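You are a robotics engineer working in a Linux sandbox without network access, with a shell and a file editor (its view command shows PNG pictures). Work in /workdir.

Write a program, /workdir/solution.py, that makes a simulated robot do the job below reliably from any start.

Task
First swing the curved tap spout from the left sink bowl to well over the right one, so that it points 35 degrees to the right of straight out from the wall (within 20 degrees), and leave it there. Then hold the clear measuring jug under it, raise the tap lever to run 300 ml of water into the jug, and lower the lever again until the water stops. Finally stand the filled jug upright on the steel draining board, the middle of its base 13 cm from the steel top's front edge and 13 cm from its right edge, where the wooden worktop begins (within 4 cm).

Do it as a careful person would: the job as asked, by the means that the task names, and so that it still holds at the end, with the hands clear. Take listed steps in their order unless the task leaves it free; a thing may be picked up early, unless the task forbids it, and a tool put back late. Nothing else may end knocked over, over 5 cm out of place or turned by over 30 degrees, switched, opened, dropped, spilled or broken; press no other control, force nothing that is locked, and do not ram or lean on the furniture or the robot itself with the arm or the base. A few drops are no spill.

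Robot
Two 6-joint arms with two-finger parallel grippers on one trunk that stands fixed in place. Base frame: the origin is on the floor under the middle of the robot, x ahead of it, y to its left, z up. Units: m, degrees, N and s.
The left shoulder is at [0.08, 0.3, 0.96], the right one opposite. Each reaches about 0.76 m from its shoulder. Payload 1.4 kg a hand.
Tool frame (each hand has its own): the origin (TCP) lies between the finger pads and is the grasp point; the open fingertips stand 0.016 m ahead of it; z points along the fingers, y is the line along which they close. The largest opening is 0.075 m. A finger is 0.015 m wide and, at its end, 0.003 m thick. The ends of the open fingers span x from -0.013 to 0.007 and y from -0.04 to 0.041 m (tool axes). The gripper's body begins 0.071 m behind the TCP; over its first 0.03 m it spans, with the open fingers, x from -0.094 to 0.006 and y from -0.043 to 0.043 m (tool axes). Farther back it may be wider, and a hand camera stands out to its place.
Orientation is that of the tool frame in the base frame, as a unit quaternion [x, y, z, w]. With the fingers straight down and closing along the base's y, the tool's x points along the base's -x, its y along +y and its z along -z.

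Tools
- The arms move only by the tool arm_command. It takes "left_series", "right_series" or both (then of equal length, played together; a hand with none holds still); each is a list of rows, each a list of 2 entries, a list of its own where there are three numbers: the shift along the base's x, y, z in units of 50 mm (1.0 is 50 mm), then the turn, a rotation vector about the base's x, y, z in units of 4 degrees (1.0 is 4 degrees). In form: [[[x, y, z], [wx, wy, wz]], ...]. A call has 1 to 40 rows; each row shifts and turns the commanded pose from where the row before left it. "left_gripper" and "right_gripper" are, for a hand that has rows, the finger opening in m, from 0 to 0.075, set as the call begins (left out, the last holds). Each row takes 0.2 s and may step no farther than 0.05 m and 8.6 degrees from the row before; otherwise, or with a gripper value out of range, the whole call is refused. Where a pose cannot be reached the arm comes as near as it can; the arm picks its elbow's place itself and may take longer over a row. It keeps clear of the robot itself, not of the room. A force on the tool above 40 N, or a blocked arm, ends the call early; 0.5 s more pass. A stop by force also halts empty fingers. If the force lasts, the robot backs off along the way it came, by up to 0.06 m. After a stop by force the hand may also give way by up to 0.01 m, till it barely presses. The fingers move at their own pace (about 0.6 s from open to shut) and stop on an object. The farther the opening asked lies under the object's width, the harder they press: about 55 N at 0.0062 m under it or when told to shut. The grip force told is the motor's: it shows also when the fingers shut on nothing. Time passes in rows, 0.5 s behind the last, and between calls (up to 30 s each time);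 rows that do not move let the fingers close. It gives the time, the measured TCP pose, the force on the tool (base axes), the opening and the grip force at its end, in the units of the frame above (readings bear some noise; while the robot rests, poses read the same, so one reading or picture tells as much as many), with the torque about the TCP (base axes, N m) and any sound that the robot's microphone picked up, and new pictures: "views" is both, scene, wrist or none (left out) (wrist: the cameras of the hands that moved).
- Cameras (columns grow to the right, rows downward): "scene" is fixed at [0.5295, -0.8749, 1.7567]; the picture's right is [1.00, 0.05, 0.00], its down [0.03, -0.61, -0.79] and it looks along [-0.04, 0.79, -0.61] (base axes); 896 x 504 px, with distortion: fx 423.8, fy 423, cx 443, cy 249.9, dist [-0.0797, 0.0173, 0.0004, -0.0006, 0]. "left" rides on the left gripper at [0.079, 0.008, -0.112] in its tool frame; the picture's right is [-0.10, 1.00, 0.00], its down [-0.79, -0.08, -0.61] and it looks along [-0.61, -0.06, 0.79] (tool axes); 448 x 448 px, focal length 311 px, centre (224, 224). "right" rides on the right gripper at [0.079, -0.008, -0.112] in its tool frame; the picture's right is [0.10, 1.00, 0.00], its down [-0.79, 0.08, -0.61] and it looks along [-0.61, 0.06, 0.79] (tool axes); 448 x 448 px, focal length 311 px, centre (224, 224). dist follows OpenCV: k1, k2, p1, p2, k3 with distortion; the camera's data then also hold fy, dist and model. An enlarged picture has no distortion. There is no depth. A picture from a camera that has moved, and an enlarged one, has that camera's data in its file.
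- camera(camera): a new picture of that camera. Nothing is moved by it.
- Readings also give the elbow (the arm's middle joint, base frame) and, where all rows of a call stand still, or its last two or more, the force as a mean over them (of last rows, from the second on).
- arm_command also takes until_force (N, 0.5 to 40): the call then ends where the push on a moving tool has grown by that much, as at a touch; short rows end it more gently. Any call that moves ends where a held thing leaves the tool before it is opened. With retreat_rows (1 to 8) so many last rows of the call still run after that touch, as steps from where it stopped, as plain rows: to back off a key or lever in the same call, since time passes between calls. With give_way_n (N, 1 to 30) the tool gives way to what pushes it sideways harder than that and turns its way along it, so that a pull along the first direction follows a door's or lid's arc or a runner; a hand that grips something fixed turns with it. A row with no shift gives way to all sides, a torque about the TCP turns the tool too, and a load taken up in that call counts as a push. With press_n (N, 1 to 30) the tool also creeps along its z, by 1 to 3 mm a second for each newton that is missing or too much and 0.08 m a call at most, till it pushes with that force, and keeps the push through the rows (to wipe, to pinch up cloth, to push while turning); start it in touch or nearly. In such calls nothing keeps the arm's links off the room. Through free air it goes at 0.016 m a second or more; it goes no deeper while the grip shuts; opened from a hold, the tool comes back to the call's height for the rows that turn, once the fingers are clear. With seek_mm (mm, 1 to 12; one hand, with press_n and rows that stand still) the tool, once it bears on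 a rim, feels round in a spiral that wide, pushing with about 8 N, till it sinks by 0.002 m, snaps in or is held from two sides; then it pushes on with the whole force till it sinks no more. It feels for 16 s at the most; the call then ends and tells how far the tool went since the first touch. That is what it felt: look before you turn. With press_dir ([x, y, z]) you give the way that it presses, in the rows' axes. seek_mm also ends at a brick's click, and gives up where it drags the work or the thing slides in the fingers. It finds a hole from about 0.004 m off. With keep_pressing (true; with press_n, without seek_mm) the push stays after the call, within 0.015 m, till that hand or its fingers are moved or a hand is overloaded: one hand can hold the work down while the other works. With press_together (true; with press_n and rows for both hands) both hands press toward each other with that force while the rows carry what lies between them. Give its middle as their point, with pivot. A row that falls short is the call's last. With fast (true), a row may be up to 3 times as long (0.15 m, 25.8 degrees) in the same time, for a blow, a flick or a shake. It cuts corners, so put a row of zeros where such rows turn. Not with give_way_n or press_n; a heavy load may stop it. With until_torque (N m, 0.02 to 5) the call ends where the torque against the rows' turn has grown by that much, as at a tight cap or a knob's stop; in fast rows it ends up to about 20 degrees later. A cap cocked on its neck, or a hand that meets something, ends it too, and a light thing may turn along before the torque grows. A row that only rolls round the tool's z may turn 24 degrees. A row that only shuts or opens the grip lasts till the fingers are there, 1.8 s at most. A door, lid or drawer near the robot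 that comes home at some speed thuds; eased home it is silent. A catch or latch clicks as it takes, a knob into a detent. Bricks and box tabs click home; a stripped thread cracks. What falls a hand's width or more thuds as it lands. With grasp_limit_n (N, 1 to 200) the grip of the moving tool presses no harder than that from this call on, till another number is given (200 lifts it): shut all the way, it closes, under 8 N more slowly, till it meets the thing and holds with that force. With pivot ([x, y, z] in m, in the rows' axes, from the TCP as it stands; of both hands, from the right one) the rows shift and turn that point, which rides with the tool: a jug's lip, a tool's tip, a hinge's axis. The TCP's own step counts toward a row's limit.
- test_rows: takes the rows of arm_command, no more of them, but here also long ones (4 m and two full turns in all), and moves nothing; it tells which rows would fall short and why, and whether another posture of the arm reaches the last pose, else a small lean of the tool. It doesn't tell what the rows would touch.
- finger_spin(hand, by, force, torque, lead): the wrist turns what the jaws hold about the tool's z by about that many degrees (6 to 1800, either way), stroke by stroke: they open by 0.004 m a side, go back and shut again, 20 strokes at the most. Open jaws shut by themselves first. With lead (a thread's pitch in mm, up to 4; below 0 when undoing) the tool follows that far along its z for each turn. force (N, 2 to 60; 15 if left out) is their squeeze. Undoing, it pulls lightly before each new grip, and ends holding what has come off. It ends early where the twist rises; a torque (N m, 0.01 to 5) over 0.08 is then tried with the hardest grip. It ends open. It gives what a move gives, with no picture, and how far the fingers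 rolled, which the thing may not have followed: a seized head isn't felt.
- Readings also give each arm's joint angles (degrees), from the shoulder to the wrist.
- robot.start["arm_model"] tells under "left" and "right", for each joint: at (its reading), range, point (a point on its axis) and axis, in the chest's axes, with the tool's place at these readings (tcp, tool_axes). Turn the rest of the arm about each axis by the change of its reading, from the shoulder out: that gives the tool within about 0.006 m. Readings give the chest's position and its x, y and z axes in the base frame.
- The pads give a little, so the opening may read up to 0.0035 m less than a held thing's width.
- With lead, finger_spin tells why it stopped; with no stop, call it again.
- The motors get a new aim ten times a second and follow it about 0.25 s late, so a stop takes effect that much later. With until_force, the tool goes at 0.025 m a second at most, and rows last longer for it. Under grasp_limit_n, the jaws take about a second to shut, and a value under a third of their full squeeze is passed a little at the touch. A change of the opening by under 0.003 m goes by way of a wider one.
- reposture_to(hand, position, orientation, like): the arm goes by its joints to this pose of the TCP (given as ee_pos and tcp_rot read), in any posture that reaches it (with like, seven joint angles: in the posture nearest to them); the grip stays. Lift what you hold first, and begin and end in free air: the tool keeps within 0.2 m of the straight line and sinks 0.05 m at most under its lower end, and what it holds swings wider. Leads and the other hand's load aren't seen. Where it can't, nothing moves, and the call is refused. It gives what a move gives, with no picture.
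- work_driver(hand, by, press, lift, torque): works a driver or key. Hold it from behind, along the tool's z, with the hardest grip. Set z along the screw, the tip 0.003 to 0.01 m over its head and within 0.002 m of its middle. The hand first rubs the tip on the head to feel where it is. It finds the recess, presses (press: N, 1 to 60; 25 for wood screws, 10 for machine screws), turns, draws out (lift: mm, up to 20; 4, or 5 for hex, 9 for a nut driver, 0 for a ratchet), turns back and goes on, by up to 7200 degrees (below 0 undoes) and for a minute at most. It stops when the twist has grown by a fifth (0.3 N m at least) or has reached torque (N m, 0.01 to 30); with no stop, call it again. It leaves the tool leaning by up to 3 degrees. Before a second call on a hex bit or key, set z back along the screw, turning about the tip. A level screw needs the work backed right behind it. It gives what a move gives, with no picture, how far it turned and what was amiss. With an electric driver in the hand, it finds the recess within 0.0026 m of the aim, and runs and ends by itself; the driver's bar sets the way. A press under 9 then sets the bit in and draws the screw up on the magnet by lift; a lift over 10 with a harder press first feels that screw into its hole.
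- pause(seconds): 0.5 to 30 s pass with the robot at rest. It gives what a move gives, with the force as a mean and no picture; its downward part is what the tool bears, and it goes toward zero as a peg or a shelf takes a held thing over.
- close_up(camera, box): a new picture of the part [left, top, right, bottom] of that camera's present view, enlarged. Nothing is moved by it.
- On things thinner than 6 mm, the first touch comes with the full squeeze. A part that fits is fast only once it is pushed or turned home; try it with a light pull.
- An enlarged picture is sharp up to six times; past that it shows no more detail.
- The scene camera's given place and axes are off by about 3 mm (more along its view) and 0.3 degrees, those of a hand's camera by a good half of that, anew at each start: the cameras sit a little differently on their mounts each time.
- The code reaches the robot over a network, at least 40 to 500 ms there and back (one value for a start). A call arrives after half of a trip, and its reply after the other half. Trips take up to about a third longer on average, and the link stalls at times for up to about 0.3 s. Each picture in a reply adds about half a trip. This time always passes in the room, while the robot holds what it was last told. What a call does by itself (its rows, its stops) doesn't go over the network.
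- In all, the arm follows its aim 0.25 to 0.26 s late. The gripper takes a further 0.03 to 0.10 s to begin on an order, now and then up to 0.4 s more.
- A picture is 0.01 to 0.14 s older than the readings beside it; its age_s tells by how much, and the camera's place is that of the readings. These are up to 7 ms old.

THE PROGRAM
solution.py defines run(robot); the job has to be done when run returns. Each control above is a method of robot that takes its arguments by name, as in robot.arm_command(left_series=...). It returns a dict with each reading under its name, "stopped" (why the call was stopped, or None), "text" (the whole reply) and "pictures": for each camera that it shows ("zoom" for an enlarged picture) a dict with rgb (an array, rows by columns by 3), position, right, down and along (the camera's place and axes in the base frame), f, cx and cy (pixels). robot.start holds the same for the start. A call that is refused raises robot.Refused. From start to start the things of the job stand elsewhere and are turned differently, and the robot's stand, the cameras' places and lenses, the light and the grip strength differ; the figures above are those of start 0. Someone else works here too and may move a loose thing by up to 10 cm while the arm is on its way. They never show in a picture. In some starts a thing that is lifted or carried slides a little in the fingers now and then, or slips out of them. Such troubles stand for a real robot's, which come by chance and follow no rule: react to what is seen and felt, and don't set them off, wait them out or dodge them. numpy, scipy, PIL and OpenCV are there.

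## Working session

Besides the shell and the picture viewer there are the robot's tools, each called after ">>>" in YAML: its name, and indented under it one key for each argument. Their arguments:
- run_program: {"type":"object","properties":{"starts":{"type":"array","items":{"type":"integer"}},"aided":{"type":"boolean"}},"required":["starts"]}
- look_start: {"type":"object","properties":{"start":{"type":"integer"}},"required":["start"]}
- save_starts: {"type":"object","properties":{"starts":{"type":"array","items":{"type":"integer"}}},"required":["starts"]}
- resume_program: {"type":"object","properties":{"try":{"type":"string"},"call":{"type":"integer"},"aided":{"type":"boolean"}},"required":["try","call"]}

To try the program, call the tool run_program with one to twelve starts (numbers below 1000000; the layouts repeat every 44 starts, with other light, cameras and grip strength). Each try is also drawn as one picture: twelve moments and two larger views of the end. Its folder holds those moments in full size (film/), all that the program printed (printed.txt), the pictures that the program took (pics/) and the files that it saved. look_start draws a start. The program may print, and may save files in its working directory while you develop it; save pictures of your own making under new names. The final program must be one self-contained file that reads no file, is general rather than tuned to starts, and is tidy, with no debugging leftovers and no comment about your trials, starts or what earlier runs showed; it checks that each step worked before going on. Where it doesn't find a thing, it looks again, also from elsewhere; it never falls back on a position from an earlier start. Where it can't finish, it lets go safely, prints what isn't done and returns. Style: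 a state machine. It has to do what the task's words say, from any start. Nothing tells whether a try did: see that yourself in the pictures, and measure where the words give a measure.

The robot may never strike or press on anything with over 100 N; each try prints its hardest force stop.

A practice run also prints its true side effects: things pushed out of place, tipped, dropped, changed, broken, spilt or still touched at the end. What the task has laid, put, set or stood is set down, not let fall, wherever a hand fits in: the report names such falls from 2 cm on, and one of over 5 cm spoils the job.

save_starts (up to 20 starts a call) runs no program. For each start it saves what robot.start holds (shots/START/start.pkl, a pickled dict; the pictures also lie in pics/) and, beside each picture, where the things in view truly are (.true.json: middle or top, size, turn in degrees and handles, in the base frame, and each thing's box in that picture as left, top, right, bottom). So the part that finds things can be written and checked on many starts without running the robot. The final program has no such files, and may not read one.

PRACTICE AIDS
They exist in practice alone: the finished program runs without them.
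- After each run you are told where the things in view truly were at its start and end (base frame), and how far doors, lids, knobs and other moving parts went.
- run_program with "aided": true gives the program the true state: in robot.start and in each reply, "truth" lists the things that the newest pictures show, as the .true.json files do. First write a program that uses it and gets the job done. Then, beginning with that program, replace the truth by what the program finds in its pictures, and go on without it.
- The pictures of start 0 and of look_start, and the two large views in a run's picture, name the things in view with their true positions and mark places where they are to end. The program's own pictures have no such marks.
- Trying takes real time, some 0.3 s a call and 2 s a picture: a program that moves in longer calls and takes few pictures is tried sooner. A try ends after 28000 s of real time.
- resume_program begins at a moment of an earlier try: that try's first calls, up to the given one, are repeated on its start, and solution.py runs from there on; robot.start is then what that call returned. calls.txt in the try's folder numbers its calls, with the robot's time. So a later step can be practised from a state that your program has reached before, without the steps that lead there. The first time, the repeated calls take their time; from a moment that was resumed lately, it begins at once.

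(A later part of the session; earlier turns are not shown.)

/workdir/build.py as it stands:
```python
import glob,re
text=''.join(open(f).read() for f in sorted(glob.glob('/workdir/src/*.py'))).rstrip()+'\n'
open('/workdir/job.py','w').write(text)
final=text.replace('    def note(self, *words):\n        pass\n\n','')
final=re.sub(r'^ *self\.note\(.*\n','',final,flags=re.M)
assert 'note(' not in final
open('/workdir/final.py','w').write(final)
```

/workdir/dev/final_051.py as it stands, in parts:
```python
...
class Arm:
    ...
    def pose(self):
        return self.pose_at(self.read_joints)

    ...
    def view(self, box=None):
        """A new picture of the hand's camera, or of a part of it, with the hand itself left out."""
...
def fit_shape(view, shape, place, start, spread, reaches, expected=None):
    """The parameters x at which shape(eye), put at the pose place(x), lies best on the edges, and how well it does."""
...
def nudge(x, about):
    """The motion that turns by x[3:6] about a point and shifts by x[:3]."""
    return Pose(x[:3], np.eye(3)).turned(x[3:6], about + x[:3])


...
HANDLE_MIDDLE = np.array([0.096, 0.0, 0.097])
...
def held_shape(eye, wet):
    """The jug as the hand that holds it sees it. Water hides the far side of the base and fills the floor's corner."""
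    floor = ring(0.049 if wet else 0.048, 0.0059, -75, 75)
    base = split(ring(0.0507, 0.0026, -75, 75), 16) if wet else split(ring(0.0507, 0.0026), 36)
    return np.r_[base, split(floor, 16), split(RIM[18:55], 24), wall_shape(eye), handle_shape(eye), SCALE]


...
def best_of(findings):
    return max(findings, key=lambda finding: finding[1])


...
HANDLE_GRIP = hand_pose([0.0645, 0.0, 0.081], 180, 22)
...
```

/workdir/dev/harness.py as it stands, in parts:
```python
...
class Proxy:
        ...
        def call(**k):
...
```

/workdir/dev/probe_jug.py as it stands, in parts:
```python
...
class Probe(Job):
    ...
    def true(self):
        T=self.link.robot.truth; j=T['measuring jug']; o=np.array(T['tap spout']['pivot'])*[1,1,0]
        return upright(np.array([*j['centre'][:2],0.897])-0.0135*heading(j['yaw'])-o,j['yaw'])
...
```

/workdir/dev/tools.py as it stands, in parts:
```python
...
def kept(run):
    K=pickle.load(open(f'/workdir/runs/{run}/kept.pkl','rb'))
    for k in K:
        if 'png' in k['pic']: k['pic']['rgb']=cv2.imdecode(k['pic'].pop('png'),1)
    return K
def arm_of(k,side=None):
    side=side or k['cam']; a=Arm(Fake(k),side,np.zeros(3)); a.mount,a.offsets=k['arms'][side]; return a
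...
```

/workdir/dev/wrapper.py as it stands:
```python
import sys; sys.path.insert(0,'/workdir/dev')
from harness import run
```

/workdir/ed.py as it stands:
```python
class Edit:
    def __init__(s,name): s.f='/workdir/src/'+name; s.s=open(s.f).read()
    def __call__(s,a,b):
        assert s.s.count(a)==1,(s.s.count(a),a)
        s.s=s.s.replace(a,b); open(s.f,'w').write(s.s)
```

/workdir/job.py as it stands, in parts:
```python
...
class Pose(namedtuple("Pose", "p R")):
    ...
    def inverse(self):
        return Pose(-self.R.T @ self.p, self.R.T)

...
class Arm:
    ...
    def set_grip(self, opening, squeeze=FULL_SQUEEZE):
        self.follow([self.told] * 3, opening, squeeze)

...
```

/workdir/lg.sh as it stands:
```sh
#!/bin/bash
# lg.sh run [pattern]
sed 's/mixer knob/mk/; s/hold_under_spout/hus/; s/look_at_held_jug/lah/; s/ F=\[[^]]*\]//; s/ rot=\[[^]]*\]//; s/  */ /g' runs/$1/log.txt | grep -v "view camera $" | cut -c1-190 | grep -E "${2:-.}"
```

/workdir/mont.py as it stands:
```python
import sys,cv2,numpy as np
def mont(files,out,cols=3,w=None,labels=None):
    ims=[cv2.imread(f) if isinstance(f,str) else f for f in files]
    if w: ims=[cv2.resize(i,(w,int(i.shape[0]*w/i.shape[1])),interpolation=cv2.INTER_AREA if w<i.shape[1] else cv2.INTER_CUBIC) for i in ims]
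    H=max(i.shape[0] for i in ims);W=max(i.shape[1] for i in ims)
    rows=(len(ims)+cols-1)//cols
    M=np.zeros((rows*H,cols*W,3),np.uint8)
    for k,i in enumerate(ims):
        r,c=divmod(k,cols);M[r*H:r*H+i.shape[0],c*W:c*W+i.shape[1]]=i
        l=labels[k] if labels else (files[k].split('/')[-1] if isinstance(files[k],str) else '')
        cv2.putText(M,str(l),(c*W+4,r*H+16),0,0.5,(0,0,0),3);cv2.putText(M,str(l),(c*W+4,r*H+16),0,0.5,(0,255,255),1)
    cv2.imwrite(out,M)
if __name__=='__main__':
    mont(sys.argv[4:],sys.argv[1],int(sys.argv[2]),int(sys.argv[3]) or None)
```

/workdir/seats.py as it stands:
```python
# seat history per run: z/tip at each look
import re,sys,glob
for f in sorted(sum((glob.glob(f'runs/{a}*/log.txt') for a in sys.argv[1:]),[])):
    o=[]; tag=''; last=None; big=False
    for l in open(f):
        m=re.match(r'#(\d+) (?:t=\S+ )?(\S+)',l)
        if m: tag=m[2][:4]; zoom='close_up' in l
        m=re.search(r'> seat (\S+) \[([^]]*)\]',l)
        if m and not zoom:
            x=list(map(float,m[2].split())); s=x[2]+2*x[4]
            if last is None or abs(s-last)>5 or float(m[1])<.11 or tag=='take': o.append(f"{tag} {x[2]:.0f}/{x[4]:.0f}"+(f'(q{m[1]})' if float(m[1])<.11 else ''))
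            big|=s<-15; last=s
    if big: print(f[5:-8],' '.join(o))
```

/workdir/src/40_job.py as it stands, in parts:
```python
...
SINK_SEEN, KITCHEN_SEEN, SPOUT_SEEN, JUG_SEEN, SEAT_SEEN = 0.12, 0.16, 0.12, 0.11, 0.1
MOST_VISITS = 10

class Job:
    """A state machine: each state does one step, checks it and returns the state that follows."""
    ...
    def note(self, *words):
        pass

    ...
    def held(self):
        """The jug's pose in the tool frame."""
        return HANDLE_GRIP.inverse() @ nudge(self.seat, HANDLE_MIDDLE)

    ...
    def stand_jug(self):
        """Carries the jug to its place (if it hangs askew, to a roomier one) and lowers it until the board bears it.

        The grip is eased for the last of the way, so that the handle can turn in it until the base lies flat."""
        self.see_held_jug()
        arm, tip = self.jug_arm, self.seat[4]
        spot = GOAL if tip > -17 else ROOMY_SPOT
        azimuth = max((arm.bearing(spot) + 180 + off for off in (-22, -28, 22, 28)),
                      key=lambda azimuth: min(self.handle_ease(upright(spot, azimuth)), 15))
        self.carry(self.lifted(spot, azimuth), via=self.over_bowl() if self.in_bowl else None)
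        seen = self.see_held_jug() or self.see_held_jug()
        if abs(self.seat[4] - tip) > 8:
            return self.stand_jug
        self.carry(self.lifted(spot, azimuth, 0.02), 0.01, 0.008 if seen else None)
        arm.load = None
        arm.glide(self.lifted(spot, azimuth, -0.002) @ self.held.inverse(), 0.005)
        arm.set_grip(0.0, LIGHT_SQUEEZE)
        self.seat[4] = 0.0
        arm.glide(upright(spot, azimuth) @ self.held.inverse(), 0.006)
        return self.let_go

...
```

>>> run_program:
  starts: [252,256,254,228]
  aided: true

```text
start 252: the program ran to its end; ended at 280 s after 117 calls; force stops 0; side effects: none; picture: runs/056_start252/film.png
truly, at the start (base frame, m): tap spout middle [0.753, 0.114, 1.173], turned to -45.0 degrees (shut 35.0, open -45.0); measuring jug middle [0.539, -0.405, 0.969], turned -69.0 degrees; steel draining board top [0.515, -0.42, 0.897], turned -90.0 degrees; power button middle [0.331, -0.614, 0.79], slid to -0.0 (shut 0.0, open 0.002)
truly, at the end (base frame, m): tap spout middle [0.746, 0.05, 1.173], turned to 32.5 degrees (shut 35.0, open -45.0); measuring jug middle [0.425, -0.461, 0.969], turned 134.0 degrees; steel draining board top [0.515, -0.42, 0.897], turned -90.0 degrees
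truly, parts that move: tap spout turns from 35 (shut) to -45 (open) degrees: -45 at the start, -45 to 32.5 on the way, 32.5 at the end; power button slides from 0 (shut) to 2 (open) mm: -0 at the start, -0 to -0 on the way, -0 at the end; tap lever turns from 0 (shut) to 32 (open) degrees: 0 at the start, 0 to 18.4 on the way, -0 at the end; tap mixer knob turns from 0 (shut) to 60 (open) degrees: 0 at the start, -0.9 to 0 on the way, -0.4 at the end
Done. Water seen in the jug: 302 ml.

start 256: the program ran to its end; ended at 407 s after 158 calls; force stops 0; side effects: none; picture: runs/056_start256/film.png
truly, at the start (base frame, m): tap spout middle [0.753, 0.214, 1.173], turned to -45.0 degrees (shut 35.0, open -45.0); measuring jug middle [0.584, -0.427, 0.971], turned 33.0 degrees; steel draining board top [0.515, -0.32, 0.897], turned -90.0 degrees; power button middle [0.331, -0.514, 0.79], slid to -0.0 (shut 0.0, open 0.002)
truly, at the end (base frame, m): tap spout middle [0.747, 0.148, 1.173], turned to 34.6 degrees (shut 35.0, open -45.0); measuring jug middle [0.418, -0.36, 0.969], turned 148.0 degrees; steel draining board top [0.515, -0.32, 0.897], turned -90.0 degrees
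truly, parts that move: tap spout turns from 35 (shut) to -45 (open) degrees: -45 at the start, -45 to 34.6 on the way, 34.6 at the end; power button slides from 0 (shut) to 2 (open) mm: -0 at the start, -0 to -0 on the way, -0 at the end; tap lever turns from 0 (shut) to 32 (open) degrees: 0 at the start, 0 to 18.7 on the way, -0 at the end; tap mixer knob turns from 0 (shut) to 60 (open) degrees: 0 at the start, -1.6 to 0 on the way, -1.5 at the end
Done. Water seen in the jug: 302 ml.

start 254: the program ran to its end; ended at 278 s after 112 calls; force stops 0; side effects: none; picture: runs/056_start254/film.png
truly, at the start (base frame, m): tap spout middle [0.753, 0.164, 1.173], turned to -45.0 degrees (shut 35.0, open -45.0); measuring jug middle [0.451, -0.463, 0.969], turned 98.0 degrees; steel draining board top [0.515, -0.37, 0.897], turned -90.0 degrees; power button middle [0.331, -0.564, 0.79], slid to -0.0 (shut 0.0, open 0.002)
truly, at the end (base frame, m): tap spout middle [0.748, 0.098, 1.173], turned to 35.3 degrees (shut 35.0, open -45.0); measuring jug middle [0.424, -0.411, 0.969], turned 140.0 degrees; steel draining board top [0.515, -0.37, 0.897], turned -90.0 degrees
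truly, parts that move: tap spout turns from 35 (shut) to -45 (open) degrees: -45 at the start, -45 to 35.3 on the way, 35.3 at the end; power button slides from 0 (shut) to 2 (open) mm: -0 at the start, -0 to -0 on the way, -0 at the end; tap lever turns from 0 (shut) to 32 (open) degrees: 0 at the start, 0 to 18.8 on the way, -0 at the end; tap mixer knob turns from 0 (shut) to 60 (open) degrees: 0 at the start, -2.5 to 0 on the way, -2 at the end
Done. Water seen in the jug: 299 ml.

start 228: the program ran to its end; ended at 180 s after 78 calls; force stops 0; side effects: none; picture: runs/056_start228/film.png
truly, at the start (base frame, m): tap spout middle [0.753, 0.164, 1.173], turned to -45.0 degrees (shut 35.0, open -45.0); measuring jug middle [0.478, -0.263, 0.969], turned 174.0 degrees; steel draining board top [0.515, -0.37, 0.897], turned -90.0 degrees; power button middle [0.331, -0.564, 0.79], slid to -0.0 (shut 0.0, open 0.002)
truly, at the end (base frame, m): tap spout middle [0.747, 0.098, 1.173], turned to 34.6 degrees (shut 35.0, open -45.0); measuring jug middle [0.419, -0.412, 0.969], turned 139.0 degrees; steel draining board top [0.515, -0.37, 0.897], turned -90.0 degrees
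truly, parts that move: tap spout turns from 35 (shut) to -45 (open) degrees: -45 at the start, -45 to 34.6 on the way, 34.6 at the end; power button slides from 0 (shut) to 2 (open) mm: -0 at the start, -0 to -0 on the way, -0 at the end; tap lever turns from 0 (shut) to 32 (open) degrees: 0 at the start, 0 to 18.8 on the way, -0 at the end; tap mixer knob turns from 0 (shut) to 60 (open) degrees: 0 at the start, -1.8 to 0 on the way, -1.6 at the end
Done. Water seen in the jug: 295 ml.
```

```bash
cd /workdir && python3 seats.py 056; for s in 252 254 256; do echo == $s; ./lg.sh 056_start$s 'stand_jug|let_go|> seat|see jug|stopped' | cut -c1-150 | awk '/stand_jug/{f=1} f' | head -34; done
```

```text
056_start228 take -5/1 stan -5/-9
056_start254 take -4/1 hold -17/-11 take -4/2 fill -5/-6
056_start256 take -2/1 hold -12/-22 take -6/1 hold -6/-37 stan -7/-45 take -2/1 leav -2/-11
== 252
#105 stand_jug/see_held_jug/look/view camera TRUE jug [-0.135 -0.091] yaw -155.0 tilt 7 foot 0.874 spout 32.5 lever -0.0 mk -0.4
 > seat 0.27 [-5.1 0.1 -4.8 -0.2 -0.5 -0.4]
#106 t=249.1 stand_jug/carry/sweep r at=[-0.388 -0.511 1.069] err=[-11 7 -33] dq=[1. 1.7 4.7 1.9] gap=0.0184 
#107 stand_jug/see_held_jug/look/view camera TRUE jug [-0.343 -0.558] yaw 134.0 tilt 13 foot 0.956 spout 32.5 lever -0.0 mk -0.4
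 > seat 0.22 [-3.8 0.4 -3.3 0.2 -2.4 -0.3]
#108 t=253.4 stand_jug/carry/glide r at=[-0.385 -0.513 1.031] err=[-13 7 -31] dq=[1.4 0.6 5.8 1.2] gap=0.0184 
#109 t=261.4 stand_jug/glide r at=[-0.397 -0.5 0.985] err=[ 4 -2 5] dq=[ 0.6 -1. -0.3 -0.1] gap=0.0186 
#110 t=262.8 stand_jug/set_grip r at=[-0.4 -0.498 0.978] err=[ 1 1 -2] dq=[ 0.6 -0.6 1.1 -0. ] gap=0.0192 
#111 t=265.2 stand_jug/glide r at=[-0.402 -0.498 0.977] err=[-1 0 -5] dq=[ 0.5 0.7 -0.8 -0.3] gap=0.0192 
#112 t=267.0 let_go/set_grip r at=[-0.401 -0.498 0.979] err=[ 0 0 -3] dq=[ 0.5 0.2 -0.5 -0.2] gap=0.0749 
#113 t=272.7 let_go/glide r at=[-0.437 -0.462 1.06 ] err=[ 1 -1 -2] dq=[ 0.2 0.5 -0.7 -0.5] gap=0.0749 
 > see jug 0.22 [-0.357 -0.549 0.897] 134
== 254
#44 stand_jug/see_held_jug/look/view camera TRUE jug [-0.332 -0.532] yaw 137.0 tilt 14 foot 0.905 spout 35.3 lever 0.0 mk 0.0
 > seat 0.26 [ -6.7 0.1 -16.5 0.8 -11.2 -1.1]
#45 t=100.5 stand_jug/carry/glide r at=[-0.408 -0.501 1.063] err=[ -1 1 -13] dq=[0.9 0.2 2.2 0.1] gap=0.0194 
#46 stand_jug/see_held_jug/look/view camera TRUE jug [-0.352 -0.547] yaw 140.0 tilt 1 foot 0.958 spout 35.3 lever 0.0 mk 0.0
 > seat 0.23 [ -6.5 0.2 -16. 0.7 -11.7 -1. ]
#47 t=104.9 stand_jug/carry/glide r at=[-0.408 -0.502 1.024] err=[ -3 0 -10] dq=[0.1 0.2 2.3 0.8] gap=0.0194 
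#48 t=108.1 stand_jug/glide r at=[-0.409 -0.503 0.999] err=[ 1 -1 2] dq=[-0.1 -0.4 0.4 0.4] gap=0.0194 
#49 t=109.5 stand_jug/set_grip r at=[-0.409 -0.503 0.999] err=[ 1 -1 2] dq=[ 0. -0.3 0.2 0.3] gap=0.0201 
#50 t=115.8 stand_jug/glide r at=[-0.409 -0.503 0.997] err=[ 0 -1 3] dq=[-0.4 0.5 -1.4 -0.7] gap=0.0201 
#51 t=117.7 let_go/set_grip r at=[-0.409 -0.503 0.994] err=[0 0 0] dq=[-0.2 0.4 -0.6 -0.2] gap=0.075 
#52 t=123.0 let_go/glide r at=[-0.445 -0.474 1.062] err=[ 0 -1 0] dq=[-0.5 0.7 -0.8 -0.1] gap=0.075 
 > see jug 0.28 [-0.348 -0.552 0.897] 140
 > see jug 0.26 [-0.35 -0.552 0.897] 140
 > seat 0.23 [-6.2 -0.2 -4.3 -0.3 1.6 2.3]
 > seat 0.22 [-6.1 -0.6 -4.5 -0.1 1.8 2. ]
 > seat 0.22 [-6.4 -0.2 -4.3 -0.2 1.7 2.2]
 > seat 0.22 [-7. -0.6 -4.7 -0.2 1.5 2.1]
 > seat 0.27 [-7.3 -0.1 -4.6 -0.4 1.4 2.3]
 > seat 0.34 [-7.9 -0.2 -5.3 -0.4 1.5 2.2]
 > seat 0.26 [-8.1 0.3 -5.6 -0.5 0.8 1.8]
 > seat 0.35 [-7.1 0.2 -5.6 -0.5 1. 1.9]
 > seat 0.23 [-8.4 -0.1 -4.9 -0. -5.5 1.1]
 > seat 0.32 [-8.3 0.3 -5.4 -0.4 -5.6 0.9]
 > seat 0.25 [-8.5 -0.1 -4.6 0. -5.8 1.2]
 > seat 0.33 [-8.5 0.3 -5.2 -0.3 -5.7 1. ]
#99 stand_jug/see_held_jug/look/view camera TRUE jug [-0.129 -0.102] yaw -153.0 tilt 13 foot 0.859 spout 35.3 lever -0.0 mk -2.0
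 > seat 0.25 [-8.8 -0.3 -4.3 -0.1 -6.1 1.1]
#100 t=242.8 stand_jug/carry/sweep r at=[-0.389 -0.517 1.076] err=[ -9 7 -34] dq=[1.5 1.1 5.2 1.8] gap=0.0187 
#101 stand_jug/see_held_jug/look/view camera TRUE jug [-0.337 -0.557] yaw 141.0 tilt 17 foot 0.953 spout 35.3 lever -0.0 mk -2.0
 > seat 0.2 [-7.8 -0.5 -3.9 -0.2 -7.9 0.8]
#102 t=247.3 stand_jug/carry/glide r at=[-0.389 -0.52 1.037] err=[-13 6 -34] dq=[1.4 0.8 6.3 1.8] gap=0.0187 
#103 t=256.2 stand_jug/glide r at=[-0.409 -0.506 0.988] err=[ 0 -1 -1] dq=[-0.1 -0.3 0.8 0.5] gap=0.0187 
#104 t=257.8 stand_jug/glide r at=[-0.409 -0.505 0.986] err=[ 1 -1 3] dq=[-0.1 -0.9 1.3 0.6] gap=0.0187 
#105 t=259.2 stand_jug/set_grip r at=[-0.41 -0.504 0.984] err=[0 0 0] dq=[-0.1 -0.8 1.7 0.4] gap=0.0191 
== 256
#61 stand_jug/see_held_jug/look/view camera TRUE jug [-0.277 -0.535] yaw 146.0 tilt 25 foot 0.887 spout 34.6 lever 0.0 mk 0.0
 > seat 0.23 [ -9.9 0.9 -11.1 0.8 -21.9 -0.4]
#62 t=145.0 stand_jug/carry/glide r at=[-0.31 -0.472 1.071] err=[ -1 -2 -13] dq=[ 0.6 0. 2.6 -0.1] gap=0.0194 
#63 stand_jug/see_held_jug/look/view camera TRUE jug [-0.249 -0.507] yaw 155.0 tilt 4 foot 0.959 spout 34.6 lever 0.0 mk 0.0
 > seat 0.29 [ -8.9 1. -11.1 0.8 -22.2 -0.1]
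#64 t=149.4 stand_jug/carry/glide r at=[-0.31 -0.473 1.031] err=[ -2 -3 -11] dq=[-0. 0.2 2.8 0.2] gap=0.0194 
#65 t=152.8 stand_jug/glide r at=[-0.309 -0.473 1.012] err=[ 2 -2 9] dq=[-0.6 -0.4 -0.7 0.4] gap=0.0194 
#66 t=154.3 stand_jug/set_grip r at=[-0.308 -0.473 1.009] err=[ 2 -2 6] dq=[-0.3 -0.4 -0.5 0.3] gap=0.0198 
#67 t=163.2 stand_jug/glide r at=[-0.314 -0.468 0.992] err=[2 0 2] dq=[ 0.1 0.3 -1.6 0. ] gap=0.02 
#68 t=165.0 stand_jug/glide r at=[-0.314 -0.468 0.992] err=[2 0 3] dq=[-0.1 0.3 -1.3 -0.2] gap=0.02 
#69 t=166.9 let_go/set_grip r at=[-0.316 -0.468 0.989] err=[0 0 0] dq=[-0.1 0.3 -0.4 0.2] gap=0.0748 
#70 t=172.6 let_go/glide r at=[-0.355 -0.45 1.062] err=[ 0 -1 0] dq=[ 0. 0. -0.2 -0.4] gap=0.0748 
 > see jug 0.23 [-0.243 -0.504 0.896] 154
 > see jug 0.27 [-0.245 -0.504 0.899] 153
 > seat 0.21 [-6.3 0.5 -5.6 0.4 1.3 -0.6]
 > seat 0.22 [-8.6 0.5 -6. 0.2 1.3 -0.6]
 > seat 0.16 [-11. -0.3 -6.1 0.6 -37. -1. ]
#84 stand_jug/see_held_jug/look/view camera TRUE jug [-0.258 -0.183] yaw -149.0 tilt 39 foot 0.886 spout 34.6 lever 0.0 mk 0.0
 > seat 0.16 [-10.3 -0.5 -5.9 0.4 -36.5 -1. ]
#85 t=213.7 stand_jug/carry/sweep r at=[-0.294 -0.477 1.085] err=[ 0 2 -18] dq=[0.6 0.6 2.6 0.6] gap=0.02 
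#86 stand_jug/see_held_jug/look/view camera TRUE jug [-0.241 -0.496] yaw 158.0 tilt 21 foot 0.933 spout 34.6 lever 0.0 mk 0.0
 > seat 0.25 [ -8.5 0.7 -6.9 0.4 -45. -0.2]
#87 stand_jug/see_held_jug/look/view camera TRUE jug [-0.241 -0.496] yaw 158.0 tilt 21 foot 0.933 spout 34.6 lever 0.0 mk 0.0
 > seat 0.26 [ -7.5 0.7 -7.8 0.4 -44.5 -0.3]
#88 t=217.9 stand_jug/carry/glide r at=[-0.285 -0.481 1.097] err=[ -2 2 -20] dq=[-0.1 1.1 3.2 0.3] gap=0.02 
#89 stand_jug/see_held_jug/look/view camera TRUE jug [-0.232 -0.504] yaw 156.0 tilt 19 foot 0.948 spout 34.6 lever 0.0 mk 0.0
 > seat 0.27 [ -7.3 0.8 -7.9 0.4 -44.7 -0.2]
#90 t=221.9 stand_jug/carry/glide r at=[-0.282 -0.482 1.062] err=[ 0 1 -12] dq=[0.1 0.1 3.1 0.2] gap=0.02 
#91 t=225.2 stand_jug/glide r at=[-0.283 -0.483 1.045] err=[ 0 0 11] dq=[-1. -0.2 -0.6 0.3] gap=0.02 
#92 t=226.7 stand_jug/set_grip r at=[-0.283 -0.483 1.045] err=[ 0 0 11] dq=[-1. -0.2 -0.6 0.3] gap=0.0211 
#93 t=235.6 stand_jug/glide r at=[-0.303 -0.475 1. ] err=[ 2 -1 0] dq=[ 0.4 0.2 -1.3 0. ] gap=0.0209 
#94 t=240.2 stand_jug/glide r at=[-0.309 -0.472 0.996] err=[ 6 -3 10] dq=[ 0. -0.1 -2.8 -1. ] gap=0.0208 
#95 t=242.0 let_go/set_grip r at=[-0.313 -0.471 0.99 ] err=[ 2 -2 4] dq=[-0. -0.1 -0.8 -0.4] gap=0.075 
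#96 t=247.7 let_go/glide r at=[-0.35 -0.454 1.062] err=[ 0 -1 0] dq=[-0.5 0.6 -0.6 -0. ] gap=0.075 
```

```bash
cd /workdir && python3 - <<'EOF'
from ed import Edit
rep=Edit('40_job.py')
rep('@ self.held.inverse(), 0.006)','@ self.held.inverse(), 0.012)')
rep('MOST_VISITS = 10','MOST_VISITS = 15')
EOF
python3 build.py
cat > dev/weak.py <<'EOF'
# practice only: weakens the grip on purpose until the jug tips, to exercise the recovery paths
from harness import *
import harness
MODES={2:('fill',90),7:('fill',200),3:('stand',0),8:('carried',0),14:('lever',0),18:('carried',0),5:('stand',0),11:('lifted',0)}
class Weak(Job):
    done=False
    def weaken(s):
        arm=s.jug_arm; s.done=True; s.note('FAULT',s.mode); P=s.link.robot
        s.link.call('camera',camera='right'); t0=P.truth['measuring jug']['tilt']
        for f in 5,4,3.2,2.6,2.1,1.7,1.4,1.1:
            arm.set_grip(0.0,max(1,f*s.weight)); arm.set_grip(0.0); s.link.call('camera',camera='right')
            t=P.truth['measuring jug']['tilt']; s.note('weak',round(f*s.weight,1),t)
            if t>t0+18: break
    def fill(s):
        if not s.done and s.mode[0]=='fill' and s.dosed>s.mode[1]-20: s.weaken()
        return Job.fill(s)
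    def grip_lever(s):
        if not s.done and s.mode[0]=='lever': s.weaken()
        return Job.grip_lever(s)
    def stand_jug(s):
        if not s.done and s.mode[0]=='stand': s.weaken()
        return Job.stand_jug(s)
    def carry(s,jug,step=0.02,within=None,via=None):
        super().carry(jug,step,within,via); caller=sys._getframe(1).f_code.co_name
        if not s.done and (s.mode[0],caller) in (('carried','stand_jug'),('lifted','take_jug')): s.weaken()
def run(robot):
    import json
    c=[t['centre'] for t in robot.start['truth'] if t['name']=='measuring jug'][0]
    def centre(n):
        T=json.load(open(f'/workdir/shots/{n}/pics/000_scene.true.json')); T=T if isinstance(T,list) else T['things']
        return np.array([t['centre'] for t in T if t['name']=='measuring jug'][0])
    Weak.mode=MODES[min(MODES,key=lambda n:np.linalg.norm(centre(n)-c))]; print('fault',Weak.mode); harness.run(robot,Weak)
EOF
sed 's/from harness/from weak/' dev/wrapper.py > solution.py; cat v/t71.txt
```

```text
(no output)
```

>>> run_program:
  starts: [2,7,3,8,14,18,5,11]
  aided: true

```text
start 2: the program ran to its end; ended at 314 s after 142 calls; force stops 0; side effects: none; picture: runs/057_start2/film.png
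truly, at the start (base frame, m): tap spout middle [0.753, 0.114, 1.173], turned to -45.0 degrees (shut 35.0, open -45.0); measuring jug middle [0.528, -0.5, 0.969], turned 136.0 degrees; steel draining board top [0.515, -0.42, 0.897], turned -90.0 degrees; power button middle [0.331, -0.614, 0.79], slid to -0.0 (shut 0.0, open 0.002)
truly, at the end (base frame, m): tap spout middle [0.748, 0.048, 1.173], turned to 35.3 degrees (shut 35.0, open -45.0); measuring jug middle [0.423, -0.46, 0.969], turned 134.0 degrees; steel draining board top [0.515, -0.42, 0.897], turned -90.0 degrees
truly, parts that move: tap spout turns from 35 (shut) to -45 (open) degrees: -45 at the start, -45 to 35.3 on the way, 35.3 at the end; power button slides from 0 (shut) to 2 (open) mm: -0 at the start, -0 to -0 on the way, -0 at the end; tap lever turns from 0 (shut) to 32 (open) degrees: 0 at the start, 0 to 18.9 on the way, -0 at the end; tap mixer knob turns from 0 (shut) to 60 (open) degrees: 0 at the start, -2.3 to 0 on the way, -2.2 at the end
fault ('fill', 90)
Done. Water seen in the jug: 296 ml.

start 7: the program ran to its end; ended at 300 s after 130 calls; force stops 0; side effects: none; picture: runs/057_start7/film.png
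truly, at the start (base frame, m): tap spout middle [0.753, 0.164, 1.173], turned to -45.0 degrees (shut 35.0, open -45.0); measuring jug middle [0.455, -0.401, 0.969], turned -150.0 degrees; steel draining board top [0.515, -0.37, 0.897], turned -90.0 degrees; power button middle [0.331, -0.564, 0.79], slid to -0.0 (shut 0.0, open 0.002)
truly, at the end (base frame, m): tap spout middle [0.747, 0.098, 1.173], turned to 34.6 degrees (shut 35.0, open -45.0); measuring jug middle [0.423, -0.411, 0.969], turned 141.0 degrees; steel draining board top [0.515, -0.37, 0.897], turned -90.0 degrees
truly, parts that move: tap spout turns from 35 (shut) to -45 (open) degrees: -45 at the start, -45 to 34.6 on the way, 34.6 at the end; power button slides from 0 (shut) to 2 (open) mm: -0 at the start, -0 to -0 on the way, -0 at the end; tap lever turns from 0 (shut) to 32 (open) degrees: 0 at the start, 0 to 17.7 on the way, -0 at the end; tap mixer knob turns from 0 (shut) to 60 (open) degrees: 0 at the start, -3.7 to 0.1 on the way, -3.7 at the end
fault ('fill', 200)
Done. Water seen in the jug: 298 ml.

start 3: the program ran to its end; ended at 307 s after 141 calls; force stops 0; side effects: none; picture: runs/057_start3/film.png
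truly, at the start (base frame, m): tap spout middle [0.753, 0.114, 1.173], turned to -45.0 degrees (shut 35.0, open -45.0); measuring jug middle [0.505, -0.46, 0.969], turned 50.0 degrees; steel draining board top [0.515, -0.42, 0.897], turned -90.0 degrees; power button middle [0.331, -0.614, 0.79], slid to -0.0 (shut 0.0, open 0.002)
truly, at the end (base frame, m): tap spout middle [0.748, 0.047, 1.173], turned to 35.6 degrees (shut 35.0, open -45.0); measuring jug middle [0.423, -0.464, 0.969], turned 134.0 degrees; steel draining board top [0.515, -0.42, 0.897], turned -90.0 degrees
truly, parts that move: tap spout turns from 35 (shut) to -45 (open) degrees: -45 at the start, -45 to 35.6 on the way, 35.6 at the end; power button slides from 0 (shut) to 2 (open) mm: -0 at the start, -0 to -0 on the way, -0 at the end; tap lever turns from 0 (shut) to 32 (open) degrees: 0 at the start, 0 to 18.8 on the way, -0 at the end; tap mixer knob turns from 0 (shut) to 60 (open) degrees: 0 at the start, -0.7 to 0.1 on the way, -0.2 at the end
fault ('stand', 0)
Done. Water seen in the jug: 301 ml.

start 8: the program ran to its end; ended at 242 s after 106 calls; force stops 0; side effects: none; picture: runs/057_start8/film.png
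truly, at the start (base frame, m): tap spout middle [0.753, 0.164, 1.173], turned to -45.0 degrees (shut 35.0, open -45.0); measuring jug middle [0.478, -0.263, 0.969], turned 174.0 degrees; steel draining board top [0.515, -0.37, 0.897], turned -90.0 degrees; power button middle [0.331, -0.564, 0.79], slid to -0.0 (shut 0.0, open 0.002)
truly, at the end (base frame, m): tap spout middle [0.747, 0.099, 1.173], turned to 33.9 degrees (shut 35.0, open -45.0); measuring jug middle [0.422, -0.41, 0.969], turned 141.0 degrees; steel draining board top [0.515, -0.37, 0.897], turned -90.0 degrees
truly, parts that move: tap spout turns from 35 (shut) to -45 (open) degrees: -45 at the start, -45 to 33.9 on the way, 33.9 at the end; power button slides from 0 (shut) to 2 (open) mm: -0 at the start, -0 to -0 on the way, -0 at the end; tap lever turns from 0 (shut) to 32 (open) degrees: 0 at the start, 0 to 18.5 on the way, -0 at the end; tap mixer knob turns from 0 (shut) to 60 (open) degrees: 0 at the start, -1.8 to 0 on the way, -1.7 at the end
fault ('carried', 0)
Done. Water seen in the jug: 293 ml.

start 14: the program ran to its end; ended at 311 s after 133 calls; force stops 0; side effects: none; picture: runs/057_start14/film.png
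truly, at the start (base frame, m): tap spout middle [0.753, 0.164, 1.173], turned to -45.0 degrees (shut 35.0, open -45.0); measuring jug middle [0.579, -0.37, 0.969], turned 144.0 degrees; steel draining board top [0.515, -0.37, 0.897], turned -90.0 degrees; power button middle [0.331, -0.564, 0.79], slid to -0.0 (shut 0.0, open 0.002)
truly, at the end (base frame, m): tap spout middle [0.748, 0.098, 1.173], turned to 35.2 degrees (shut 35.0, open -45.0); measuring jug middle [0.42, -0.41, 0.969], turned 140.0 degrees; steel draining board top [0.515, -0.37, 0.897], turned -90.0 degrees
truly, parts that move: tap spout turns from 35 (shut) to -45 (open) degrees: -45 at the start, -45 to 35.2 on the way, 35.2 at the end; power button slides from 0 (shut) to 2 (open) mm: -0 at the start, -0 to -0 on the way, -0 at the end; tap lever turns from 0 (shut) to 32 (open) degrees: 0 at the start, 0 to 18 on the way, -0 at the end; tap mixer knob turns from 0 (shut) to 60 (open) degrees: 0 at the start, -3.2 to 0 on the way, -3 at the end
fault ('lever', 0)
Done. Water seen in the jug: 290 ml.

start 18: the program ran to its end; ended at 218 s after 106 calls; force stops 0; side effects: none; picture: runs/057_start18/film.png
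truly, at the start (base frame, m): tap spout middle [0.753, 0.164, 1.173], turned to -45.0 degrees (shut 35.0, open -45.0); measuring jug middle [0.447, -0.399, 0.969], turned -169.0 degrees; steel draining board top [0.515, -0.37, 0.897], turned -90.0 degrees; power button middle [0.331, -0.564, 0.79], slid to -0.0 (shut 0.0, open 0.002)
truly, at the end (base frame, m): tap spout middle [0.747, 0.098, 1.173], turned to 34.7 degrees (shut 35.0, open -45.0); measuring jug middle [0.425, -0.411, 0.969], turned 139.0 degrees; steel draining board top [0.515, -0.37, 0.897], turned -90.0 degrees
truly, parts that move: tap spout turns from 35 (shut) to -45 (open) degrees: -45 at the start, -45 to 34.7 on the way, 34.7 at the end; power button slides from 0 (shut) to 2 (open) mm: -0 at the start, -0 to -0 on the way, -0 at the end; tap lever turns from 0 (shut) to 32 (open) degrees: 0 at the start, 0 to 18.4 on the way, -0 at the end; tap mixer knob turns from 0 (shut) to 60 (open) degrees: 0 at the start, -2.4 to 0 on the way, -2.3 at the end
fault ('carried', 0)
Done. Water seen in the jug: 294 ml.

start 5: the program ran to its end; ended at 257 s after 103 calls; force stops 0; side effects: none; picture: runs/057_start5/film.png
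truly, at the start (base frame, m): tap spout middle [0.753, 0.114, 1.173], turned to -45.0 degrees (shut 35.0, open -45.0); measuring jug middle [0.44, -0.419, 0.969], turned 137.0 degrees; steel draining board top [0.515, -0.42, 0.897], turned -90.0 degrees; power button middle [0.331, -0.614, 0.79], slid to -0.0 (shut 0.0, open 0.002)
truly, at the end (base frame, m): tap spout middle [0.747, 0.048, 1.173], turned to 34.8 degrees (shut 35.0, open -45.0); measuring jug middle [0.424, -0.462, 0.969], turned 132.0 degrees; steel draining board top [0.515, -0.42, 0.897], turned -90.0 degrees
truly, parts that move: tap spout turns from 35 (shut) to -45 (open) degrees: -45 at the start, -45 to 34.8 on the way, 34.8 at the end; power button slides from 0 (shut) to 2 (open) mm: -0 at the start, -0 to -0 on the way, -0 at the end; tap lever turns from 0 (shut) to 32 (open) degrees: 0 at the start, 0 to 18.4 on the way, -0 at the end; tap mixer knob turns from 0 (shut) to 60 (open) degrees: 0 at the start, -2 to 0 on the way, -1.8 at the end
fault ('stand', 0)
Done. Water seen in the jug: 295 ml.

start 11: the program ran to its end; ended at 383 s after 162 calls; force stops 0; side effects: none; picture: runs/057_start11/film.png
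truly, at the start (base frame, m): tap spout middle [0.753, 0.164, 1.173], turned to -45.0 degrees (shut 35.0, open -45.0); measuring jug middle [0.57, -0.323, 0.969], turned 83.0 degrees; steel draining board top [0.515, -0.37, 0.897], turned -90.0 degrees; power button middle [0.331, -0.564, 0.79], slid to -0.0 (shut 0.0, open 0.002)
truly, at the end (base frame, m): tap spout middle [0.748, 0.097, 1.173], turned to 35.5 degrees (shut 35.0, open -45.0); measuring jug middle [0.423, -0.412, 0.969], turned 140.0 degrees; steel draining board top [0.515, -0.37, 0.897], turned -90.0 degrees
truly, parts that move: tap spout turns from 35 (shut) to -45 (open) degrees: -45 at the start, -45 to 35.5 on the way, 35.5 at the end; power button slides from 0 (shut) to 2 (open) mm: -0 at the start, -0 to -0 on the way, -0 at the end; tap lever turns from 0 (shut) to 32 (open) degrees: 0 at the start, 0 to 19.4 on the way, -0 at the end; tap mixer knob turns from 0 (shut) to 60 (open) degrees: 0 at the start, -1.3 to 0 on the way, -1.3 at the end
fault ('lifted', 0)
Done. Water seen in the jug: 308 ml.
```

```bash
cd /workdir; python3 seats.py 057; for s in 2 7 3 8 14 18 5 11; do echo == $s $(grep '> weak' runs/057_start$s/log.txt | tail -1) $(grep -c 'stopped' runs/057_start$s/log.txt) $(grep '> water' runs/057_start$s/log.txt | awk '{printf "%d(%s) ",$3,$4}'); done; cat v/t71.txt
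```

```text
057_start11 take -5/1 hold -4/-14 take -5/1 hold -5/-34 take 1/1
057_start14 take -2/1 fill -0/-20 stan -2/-23 take -0/1 take -0/1 hold -1/-3
057_start18 take -4/1 stan -4/-14
057_start2 take -2/2 fill -2/-15 take -1/2 take -1/2
057_start3 take -2/1 leav -1/-14 stan 2/-28 take -2/1
057_start5 take -4/1 stan -1/-19 stan -5/-26 take -1/1
057_start7 take -0/2 fill 1/-20 take -3/1 take -3/1
057_start8 take -3/1 stan -3/-20 take -1/1
== 2 > weak 6.7 21 0 97(0.54) 213(0.49) 295(0.53) 295(0.51)
== 7 > weak 19.4 27 0 85(0.56) 213(0.59) 298(0.55) 298(0.58)
== 3 > weak 5.2 35 0 95(0.59) 221(0.55) 300(0.54)
== 8 > weak 23.4 30 0 89(0.58) 214(0.48) 295(0.5) 293(0.52)
== 14 > weak 7.2 21 0 90(0.58) 205(0.56) 298(0.56) 290(0.53)
== 18 > weak 5.2 25 0 101(0.58) 225(0.52) 293(0.53) 293(0.55)
== 5 > weak 23.5 27 0 100(0.55) 222(0.51) 294(0.48) 295(0.49)
== 11 > weak 2.0 17 0 115(0.61) 242(0.52) 307(0.53) 308(0.55)
035_start29 35 hold_u 0 old 0.13 [-19. -12.   1.] new 0.13 #2 [-15. -15.   1.] true [-13. -16.  -0.] had [-6.  2.]
044_start49 113 take_j 292 old 0.14 [-23.  -7.  -1.] new 0.16 #2 [-17. -10.  -2.] true [-20. -11.  -2.] had [-4. -0.]
044_start49 115 hold_u 228 old 0.11 [-4.  0. -2.] new 0.16 #7 [-20.  -9.  -2.] true [-20. -11.  -2.] had [-6.  1.]
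044_start49 117 hold_u 228 old 0.13 [-18.  -8.  -3.] new 0.13 #5 [-29.  -3.  -5.] true [-20. -12.  -2.] had [-5.  1.]
044_start49 132 fill 304 old 0.13 [-23.  -8.  -2.] new 0.11 #0 [-7.  1. -2.] true [-18. -11.  -2.] had [-5.  1.]
044_start49 137 fill 304 old 0.13 [-18. -10.  -2.] new 0.12 #3 [-34.  -3.  -3.] true [-19. -11.  -2.] had [-5.  1.]
044_start49 139 fill 304 old 0.11 [-17. -12.  -3.] new 0.10 #1 [-26.  -8.  -2.] true [-18. -11.  -2.] had [-5.  1.]
044_start49 147 leave_ 304 old 0.13 [-33.  -4.  -3.] new 0.12 #1 [-24.  -7.  -2.] true [-19. -10.  -2.] had [-5.  1.]
044_start49 149 leave_ 304 old 0.12 [-12. -13.  -2.] new 0.16 #3 [-20.  -9.  -2.] true [-19. -10.  -2.] had [-5.  1.]
044_start49 151 hold_u 228 old 0.12 [-9. -9. -2.] new 0.10 #4 [-10.  -8.  -2.] true [-19. -10.  -2.] had [-5.  1.]
044_start49 169 leave_ 304 old 0.13 [-17.  -7.  -3.] new 0.13 #1 [-23.  -8.  -2.] true [-17. -11.  -2.] had [-16.  -5.]
044_start54 95 stand_ 294 old 0.16 [-2. -1.  1.] new 0.16 #0 [-7.  2.  1.] true [-2.  0.  1.] had [-5.  0.]
045_start49 31 hold_u 0 old 0.13 [-22.  -9.  -4.] new 0.15 #12 [ -3. -15.  -5.] true [-13. -14.  -3.] had [-6.  2.]
045_start49 34 hold_u 0 old 0.08 [-13.  -6.  -1.] new 0.13 #5 [ -4. -16.  -3.] true [-12. -14.  -2.] had [-6.  2.]
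045_start49 55 leave_ 86 old 0.12 [-16. -12.  -1.] new 0.10 #2 [-21.  -8.  -2.] true [-11. -14.  -2.] had [-14. -12.]
045_start49 57 leave_ 86 old 0.12 [-16. -12.  -1.] new 0.10 #2 [-21. -10.  -1.] true [-10. -14.  -2.] had [-16. -12.]
055_start252 61 hold_u 0 old 0.07 [ -3. -19.   1.] new 0.13 #1 [ -9. -39.  -0.] true [ -9. -40.  -1.] had [-1.  1.]
055_start252 62 stand_ 0 old 0.07 [-28. -17.   0.] new 0.13 #1 [ -9. -39.  -0.] true [ -7. -40.  -1.] had [-1.  1.]
055_start252 64 stand_ 0 old 0.06 [-26.  -4.  -2.] new 0.21 #10 [-10. -40.  -0.] true [ -5. -42.   2.] had [-1.  1.]
055_start252 68 hold_u 0 old 0.08 [-6.  4. -3.] new 0.24 #1 [-10. -40.  -0.] true [ -6. -42.   3.] had [-1.  1.]
055_start252 69 stand_ 0 old 0.09 [-5.  3. -3.] new 0.24 #1 [-10. -40.  -0.] true [ -7. -42.   3.] had [-1.  1.]
055_start252 71 stand_ 0 old 0.07 [ -2. -19.  -1.] new 0.23 #1 [-13. -31.   1.] true [-10. -33.   2.] had [-1.  1.]
055_start256 62 hold_u 0 old 0.06 [-1.  3. -1.] new 0.14 #1 [-11. -34.  -3.] true [-11. -35.  -4.] had [-4.  2.]
055_start256 63 stand_ 0 old 0.08 [-13. -19.  -1.] new 0.14 #3 [ -9. -35.  -3.] true [-10. -35.  -4.] had [-4.  2.]
055_start256 65 stand_ 0 old 0.06 [-10.  -8.  -4.] new 0.21 #1 [-12. -34.  -3.] true [ -9. -36.  -2.] had [-4.  2.]
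617
```

```bash
cd /workdir && cat > t72.py <<'EOF'
import sys; sys.path.insert(0,'dev')
from tools import *
import final_051
S=np.array([1e3,1e3,1e3,1,1,1])
R=[d for d in pickle.load(open('dev/k71.pkl','rb')) if d['true'][4]<-8 and d['true'][4]-d['seat'][4]<-4 or d['run'].endswith('t49')]
def one(run):
    K={k['n']:k for k in kept(run)}; out=[]
    for d in R:
        if d['run']!=run: continue
        k=K[d['n']]; a=arm_of(k); v=a.view(); g=a.pose@HANDLE_GRIP.inverse(); o=f"{run} {d['n']} {round(d['vol'])} true {d['true'][[0,2,4,5]].round()}"
        def fit_near(start): return fit_shape(v, lambda e:held_shape(e,d['vol']>0), lambda x:g@nudge(x,HANDLE_MIDDLE), start, np.array([0.0015, 0.0005, 0.002, 0.4, 1.2, 1.5]), (14, 5), start * [1, 0, 1, 0, 1, 0.5])
        F=list(d['F']); r=np.random.default_rng(0); res=[]
        for i in range(41):
            x,q=best_of(F)
            if i in(0,10,40): o+=f" | {q:.2f} {(x*S)[[0,2,4,5]].round()}"; res.append([q,abs(x[2]*1e3-d['true'][2]),abs(x[4]-d['true'][4])])
            x,q=fit_near(x+r.normal()*np.array([0,0,.006,0,-3,0])+r.normal(size=6)*[.002,0,.001,0,0,1]); F.append((x,q-.01))
        out.append((o,res))
    return out
O=sum(Pool(2).map(one,sorted({d['run'] for d in R}),1),[])
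for o,r in O:
    if r[2][0]-r[0][0]>.012: print(o)
print(len(O),np.mean([r for _,r in O],0).round(3))
EOF
time python3 t72.py
```

```text
035_start29 31 0 true [ -7. -14. -13.  -2.] | 0.15 [-10. -15. -12.  -1.] | 0.15 [-10. -12. -13.  -1.] | 0.18 [ -8. -15. -11.  -1.]
044_start49 110 292 true [ -4. -20. -11.  -2.] | 0.14 [ -8. -19.  -9.  -1.] | 0.16 [ -5. -20.  -9.  -2.] | 0.16 [ -5. -20.  -9.  -2.]
044_start49 117 228 true [ -7. -20. -12.  -2.] | 0.13 [  3. -29.  -3.  -5.] | 0.15 [  4. -37.  -3.  -5.] | 0.16 [  5. -33.  -4.  -5.]
044_start49 139 304 true [ -6. -18. -11.  -2.] | 0.10 [ -7. -26.  -8.  -2.] | 0.13 [ -8. -18.  -9.  -2.] | 0.14 [ -8. -18. -10.  -2.]
044_start49 147 304 true [ -6. -19. -10.  -2.] | 0.12 [ -5. -24.  -7.  -2.] | 0.16 [ -7. -18. -10.  -2.] | 0.16 [ -7. -18. -10.  -2.]
044_start49 151 228 true [ -5. -19. -10.  -2.] | 0.10 [ -5. -10.  -8.  -2.] | 0.11 [ -8.  -1. -13.  -2.] | 0.13 [ -8.  -7. -10.  -1.]
044_start49 163 304 true [ -6. -17. -11.  -2.] | 0.14 [ -6. -17. -11.  -2.] | 0.15 [ -5. -20.  -9.  -1.] | 0.16 [ -4. -20.  -9.  -1.]
044_start49 169 304 true [ -6. -17. -11.  -2.] | 0.13 [ -3. -23.  -8.  -2.] | 0.13 [ -3. -23.  -9.  -2.] | 0.15 [ -7. -18. -10.  -2.]
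044_start49 171 304 true [ -6. -17. -11.  -2.] | 0.13 [ -4. -23.  -9.  -3.] | 0.16 [ -7. -18. -10.  -2.] | 0.16 [ -7. -18. -10.  -2.]
044_start49 173 228 true [ -6. -18. -11.  -2.] | 0.14 [ -7. -16. -11.  -2.] | 0.16 [ -7. -18. -10.  -2.] | 0.16 [ -7. -18. -10.  -2.]
045_start49 47 86 true [ -6. -10. -14.  -2.] | 0.14 [ -8.  -9. -14.  -3.] | 0.15 [ -8.  -9. -14.  -2.] | 0.15 [ -5. -12. -13.  -2.]
045_start49 49 86 true [ -6. -10. -14.  -2.] | 0.12 [-12. -14. -12.  -1.] | 0.14 [ -8.  -8. -15.  -3.] | 0.14 [ -8.  -9. -14.  -3.]
045_start49 55 86 true [ -6. -11. -14.  -2.] | 0.10 [ -7. -21.  -8.  -2.] | 0.13 [-11.  -0. -17.  -3.] | 0.13 [-12.  -0. -17.  -3.]
045_start49 57 86 true [ -6. -10. -14.  -2.] | 0.10 [-11. -21. -10.  -1.] | 0.12 [-10. -23.  -9.  -1.] | 0.12 [ -8. -26.  -7.  -1.]
045_start49 62 0 true [ -5.  -7. -15.   1.] | 0.23 [ -4. -14. -14.  -0.] | 0.25 [ -3. -12. -15.  -0.] | 0.25 [ -3. -12. -15.  -0.]
055_start256 63 0 true [ -8. -10. -35.  -4.] | 0.14 [-12.  -9. -35.  -3.] | 0.15 [-10. -10. -35.  -3.] | 0.15 [ -9. -11. -34.  -3.]
93 [[0.181 3.859 1.89 ]
 [0.186 3.658 1.751]
 [0.187 3.537 1.789]]
real	1m48.171s
user	3m26.245s
sys	0m0.424s
```

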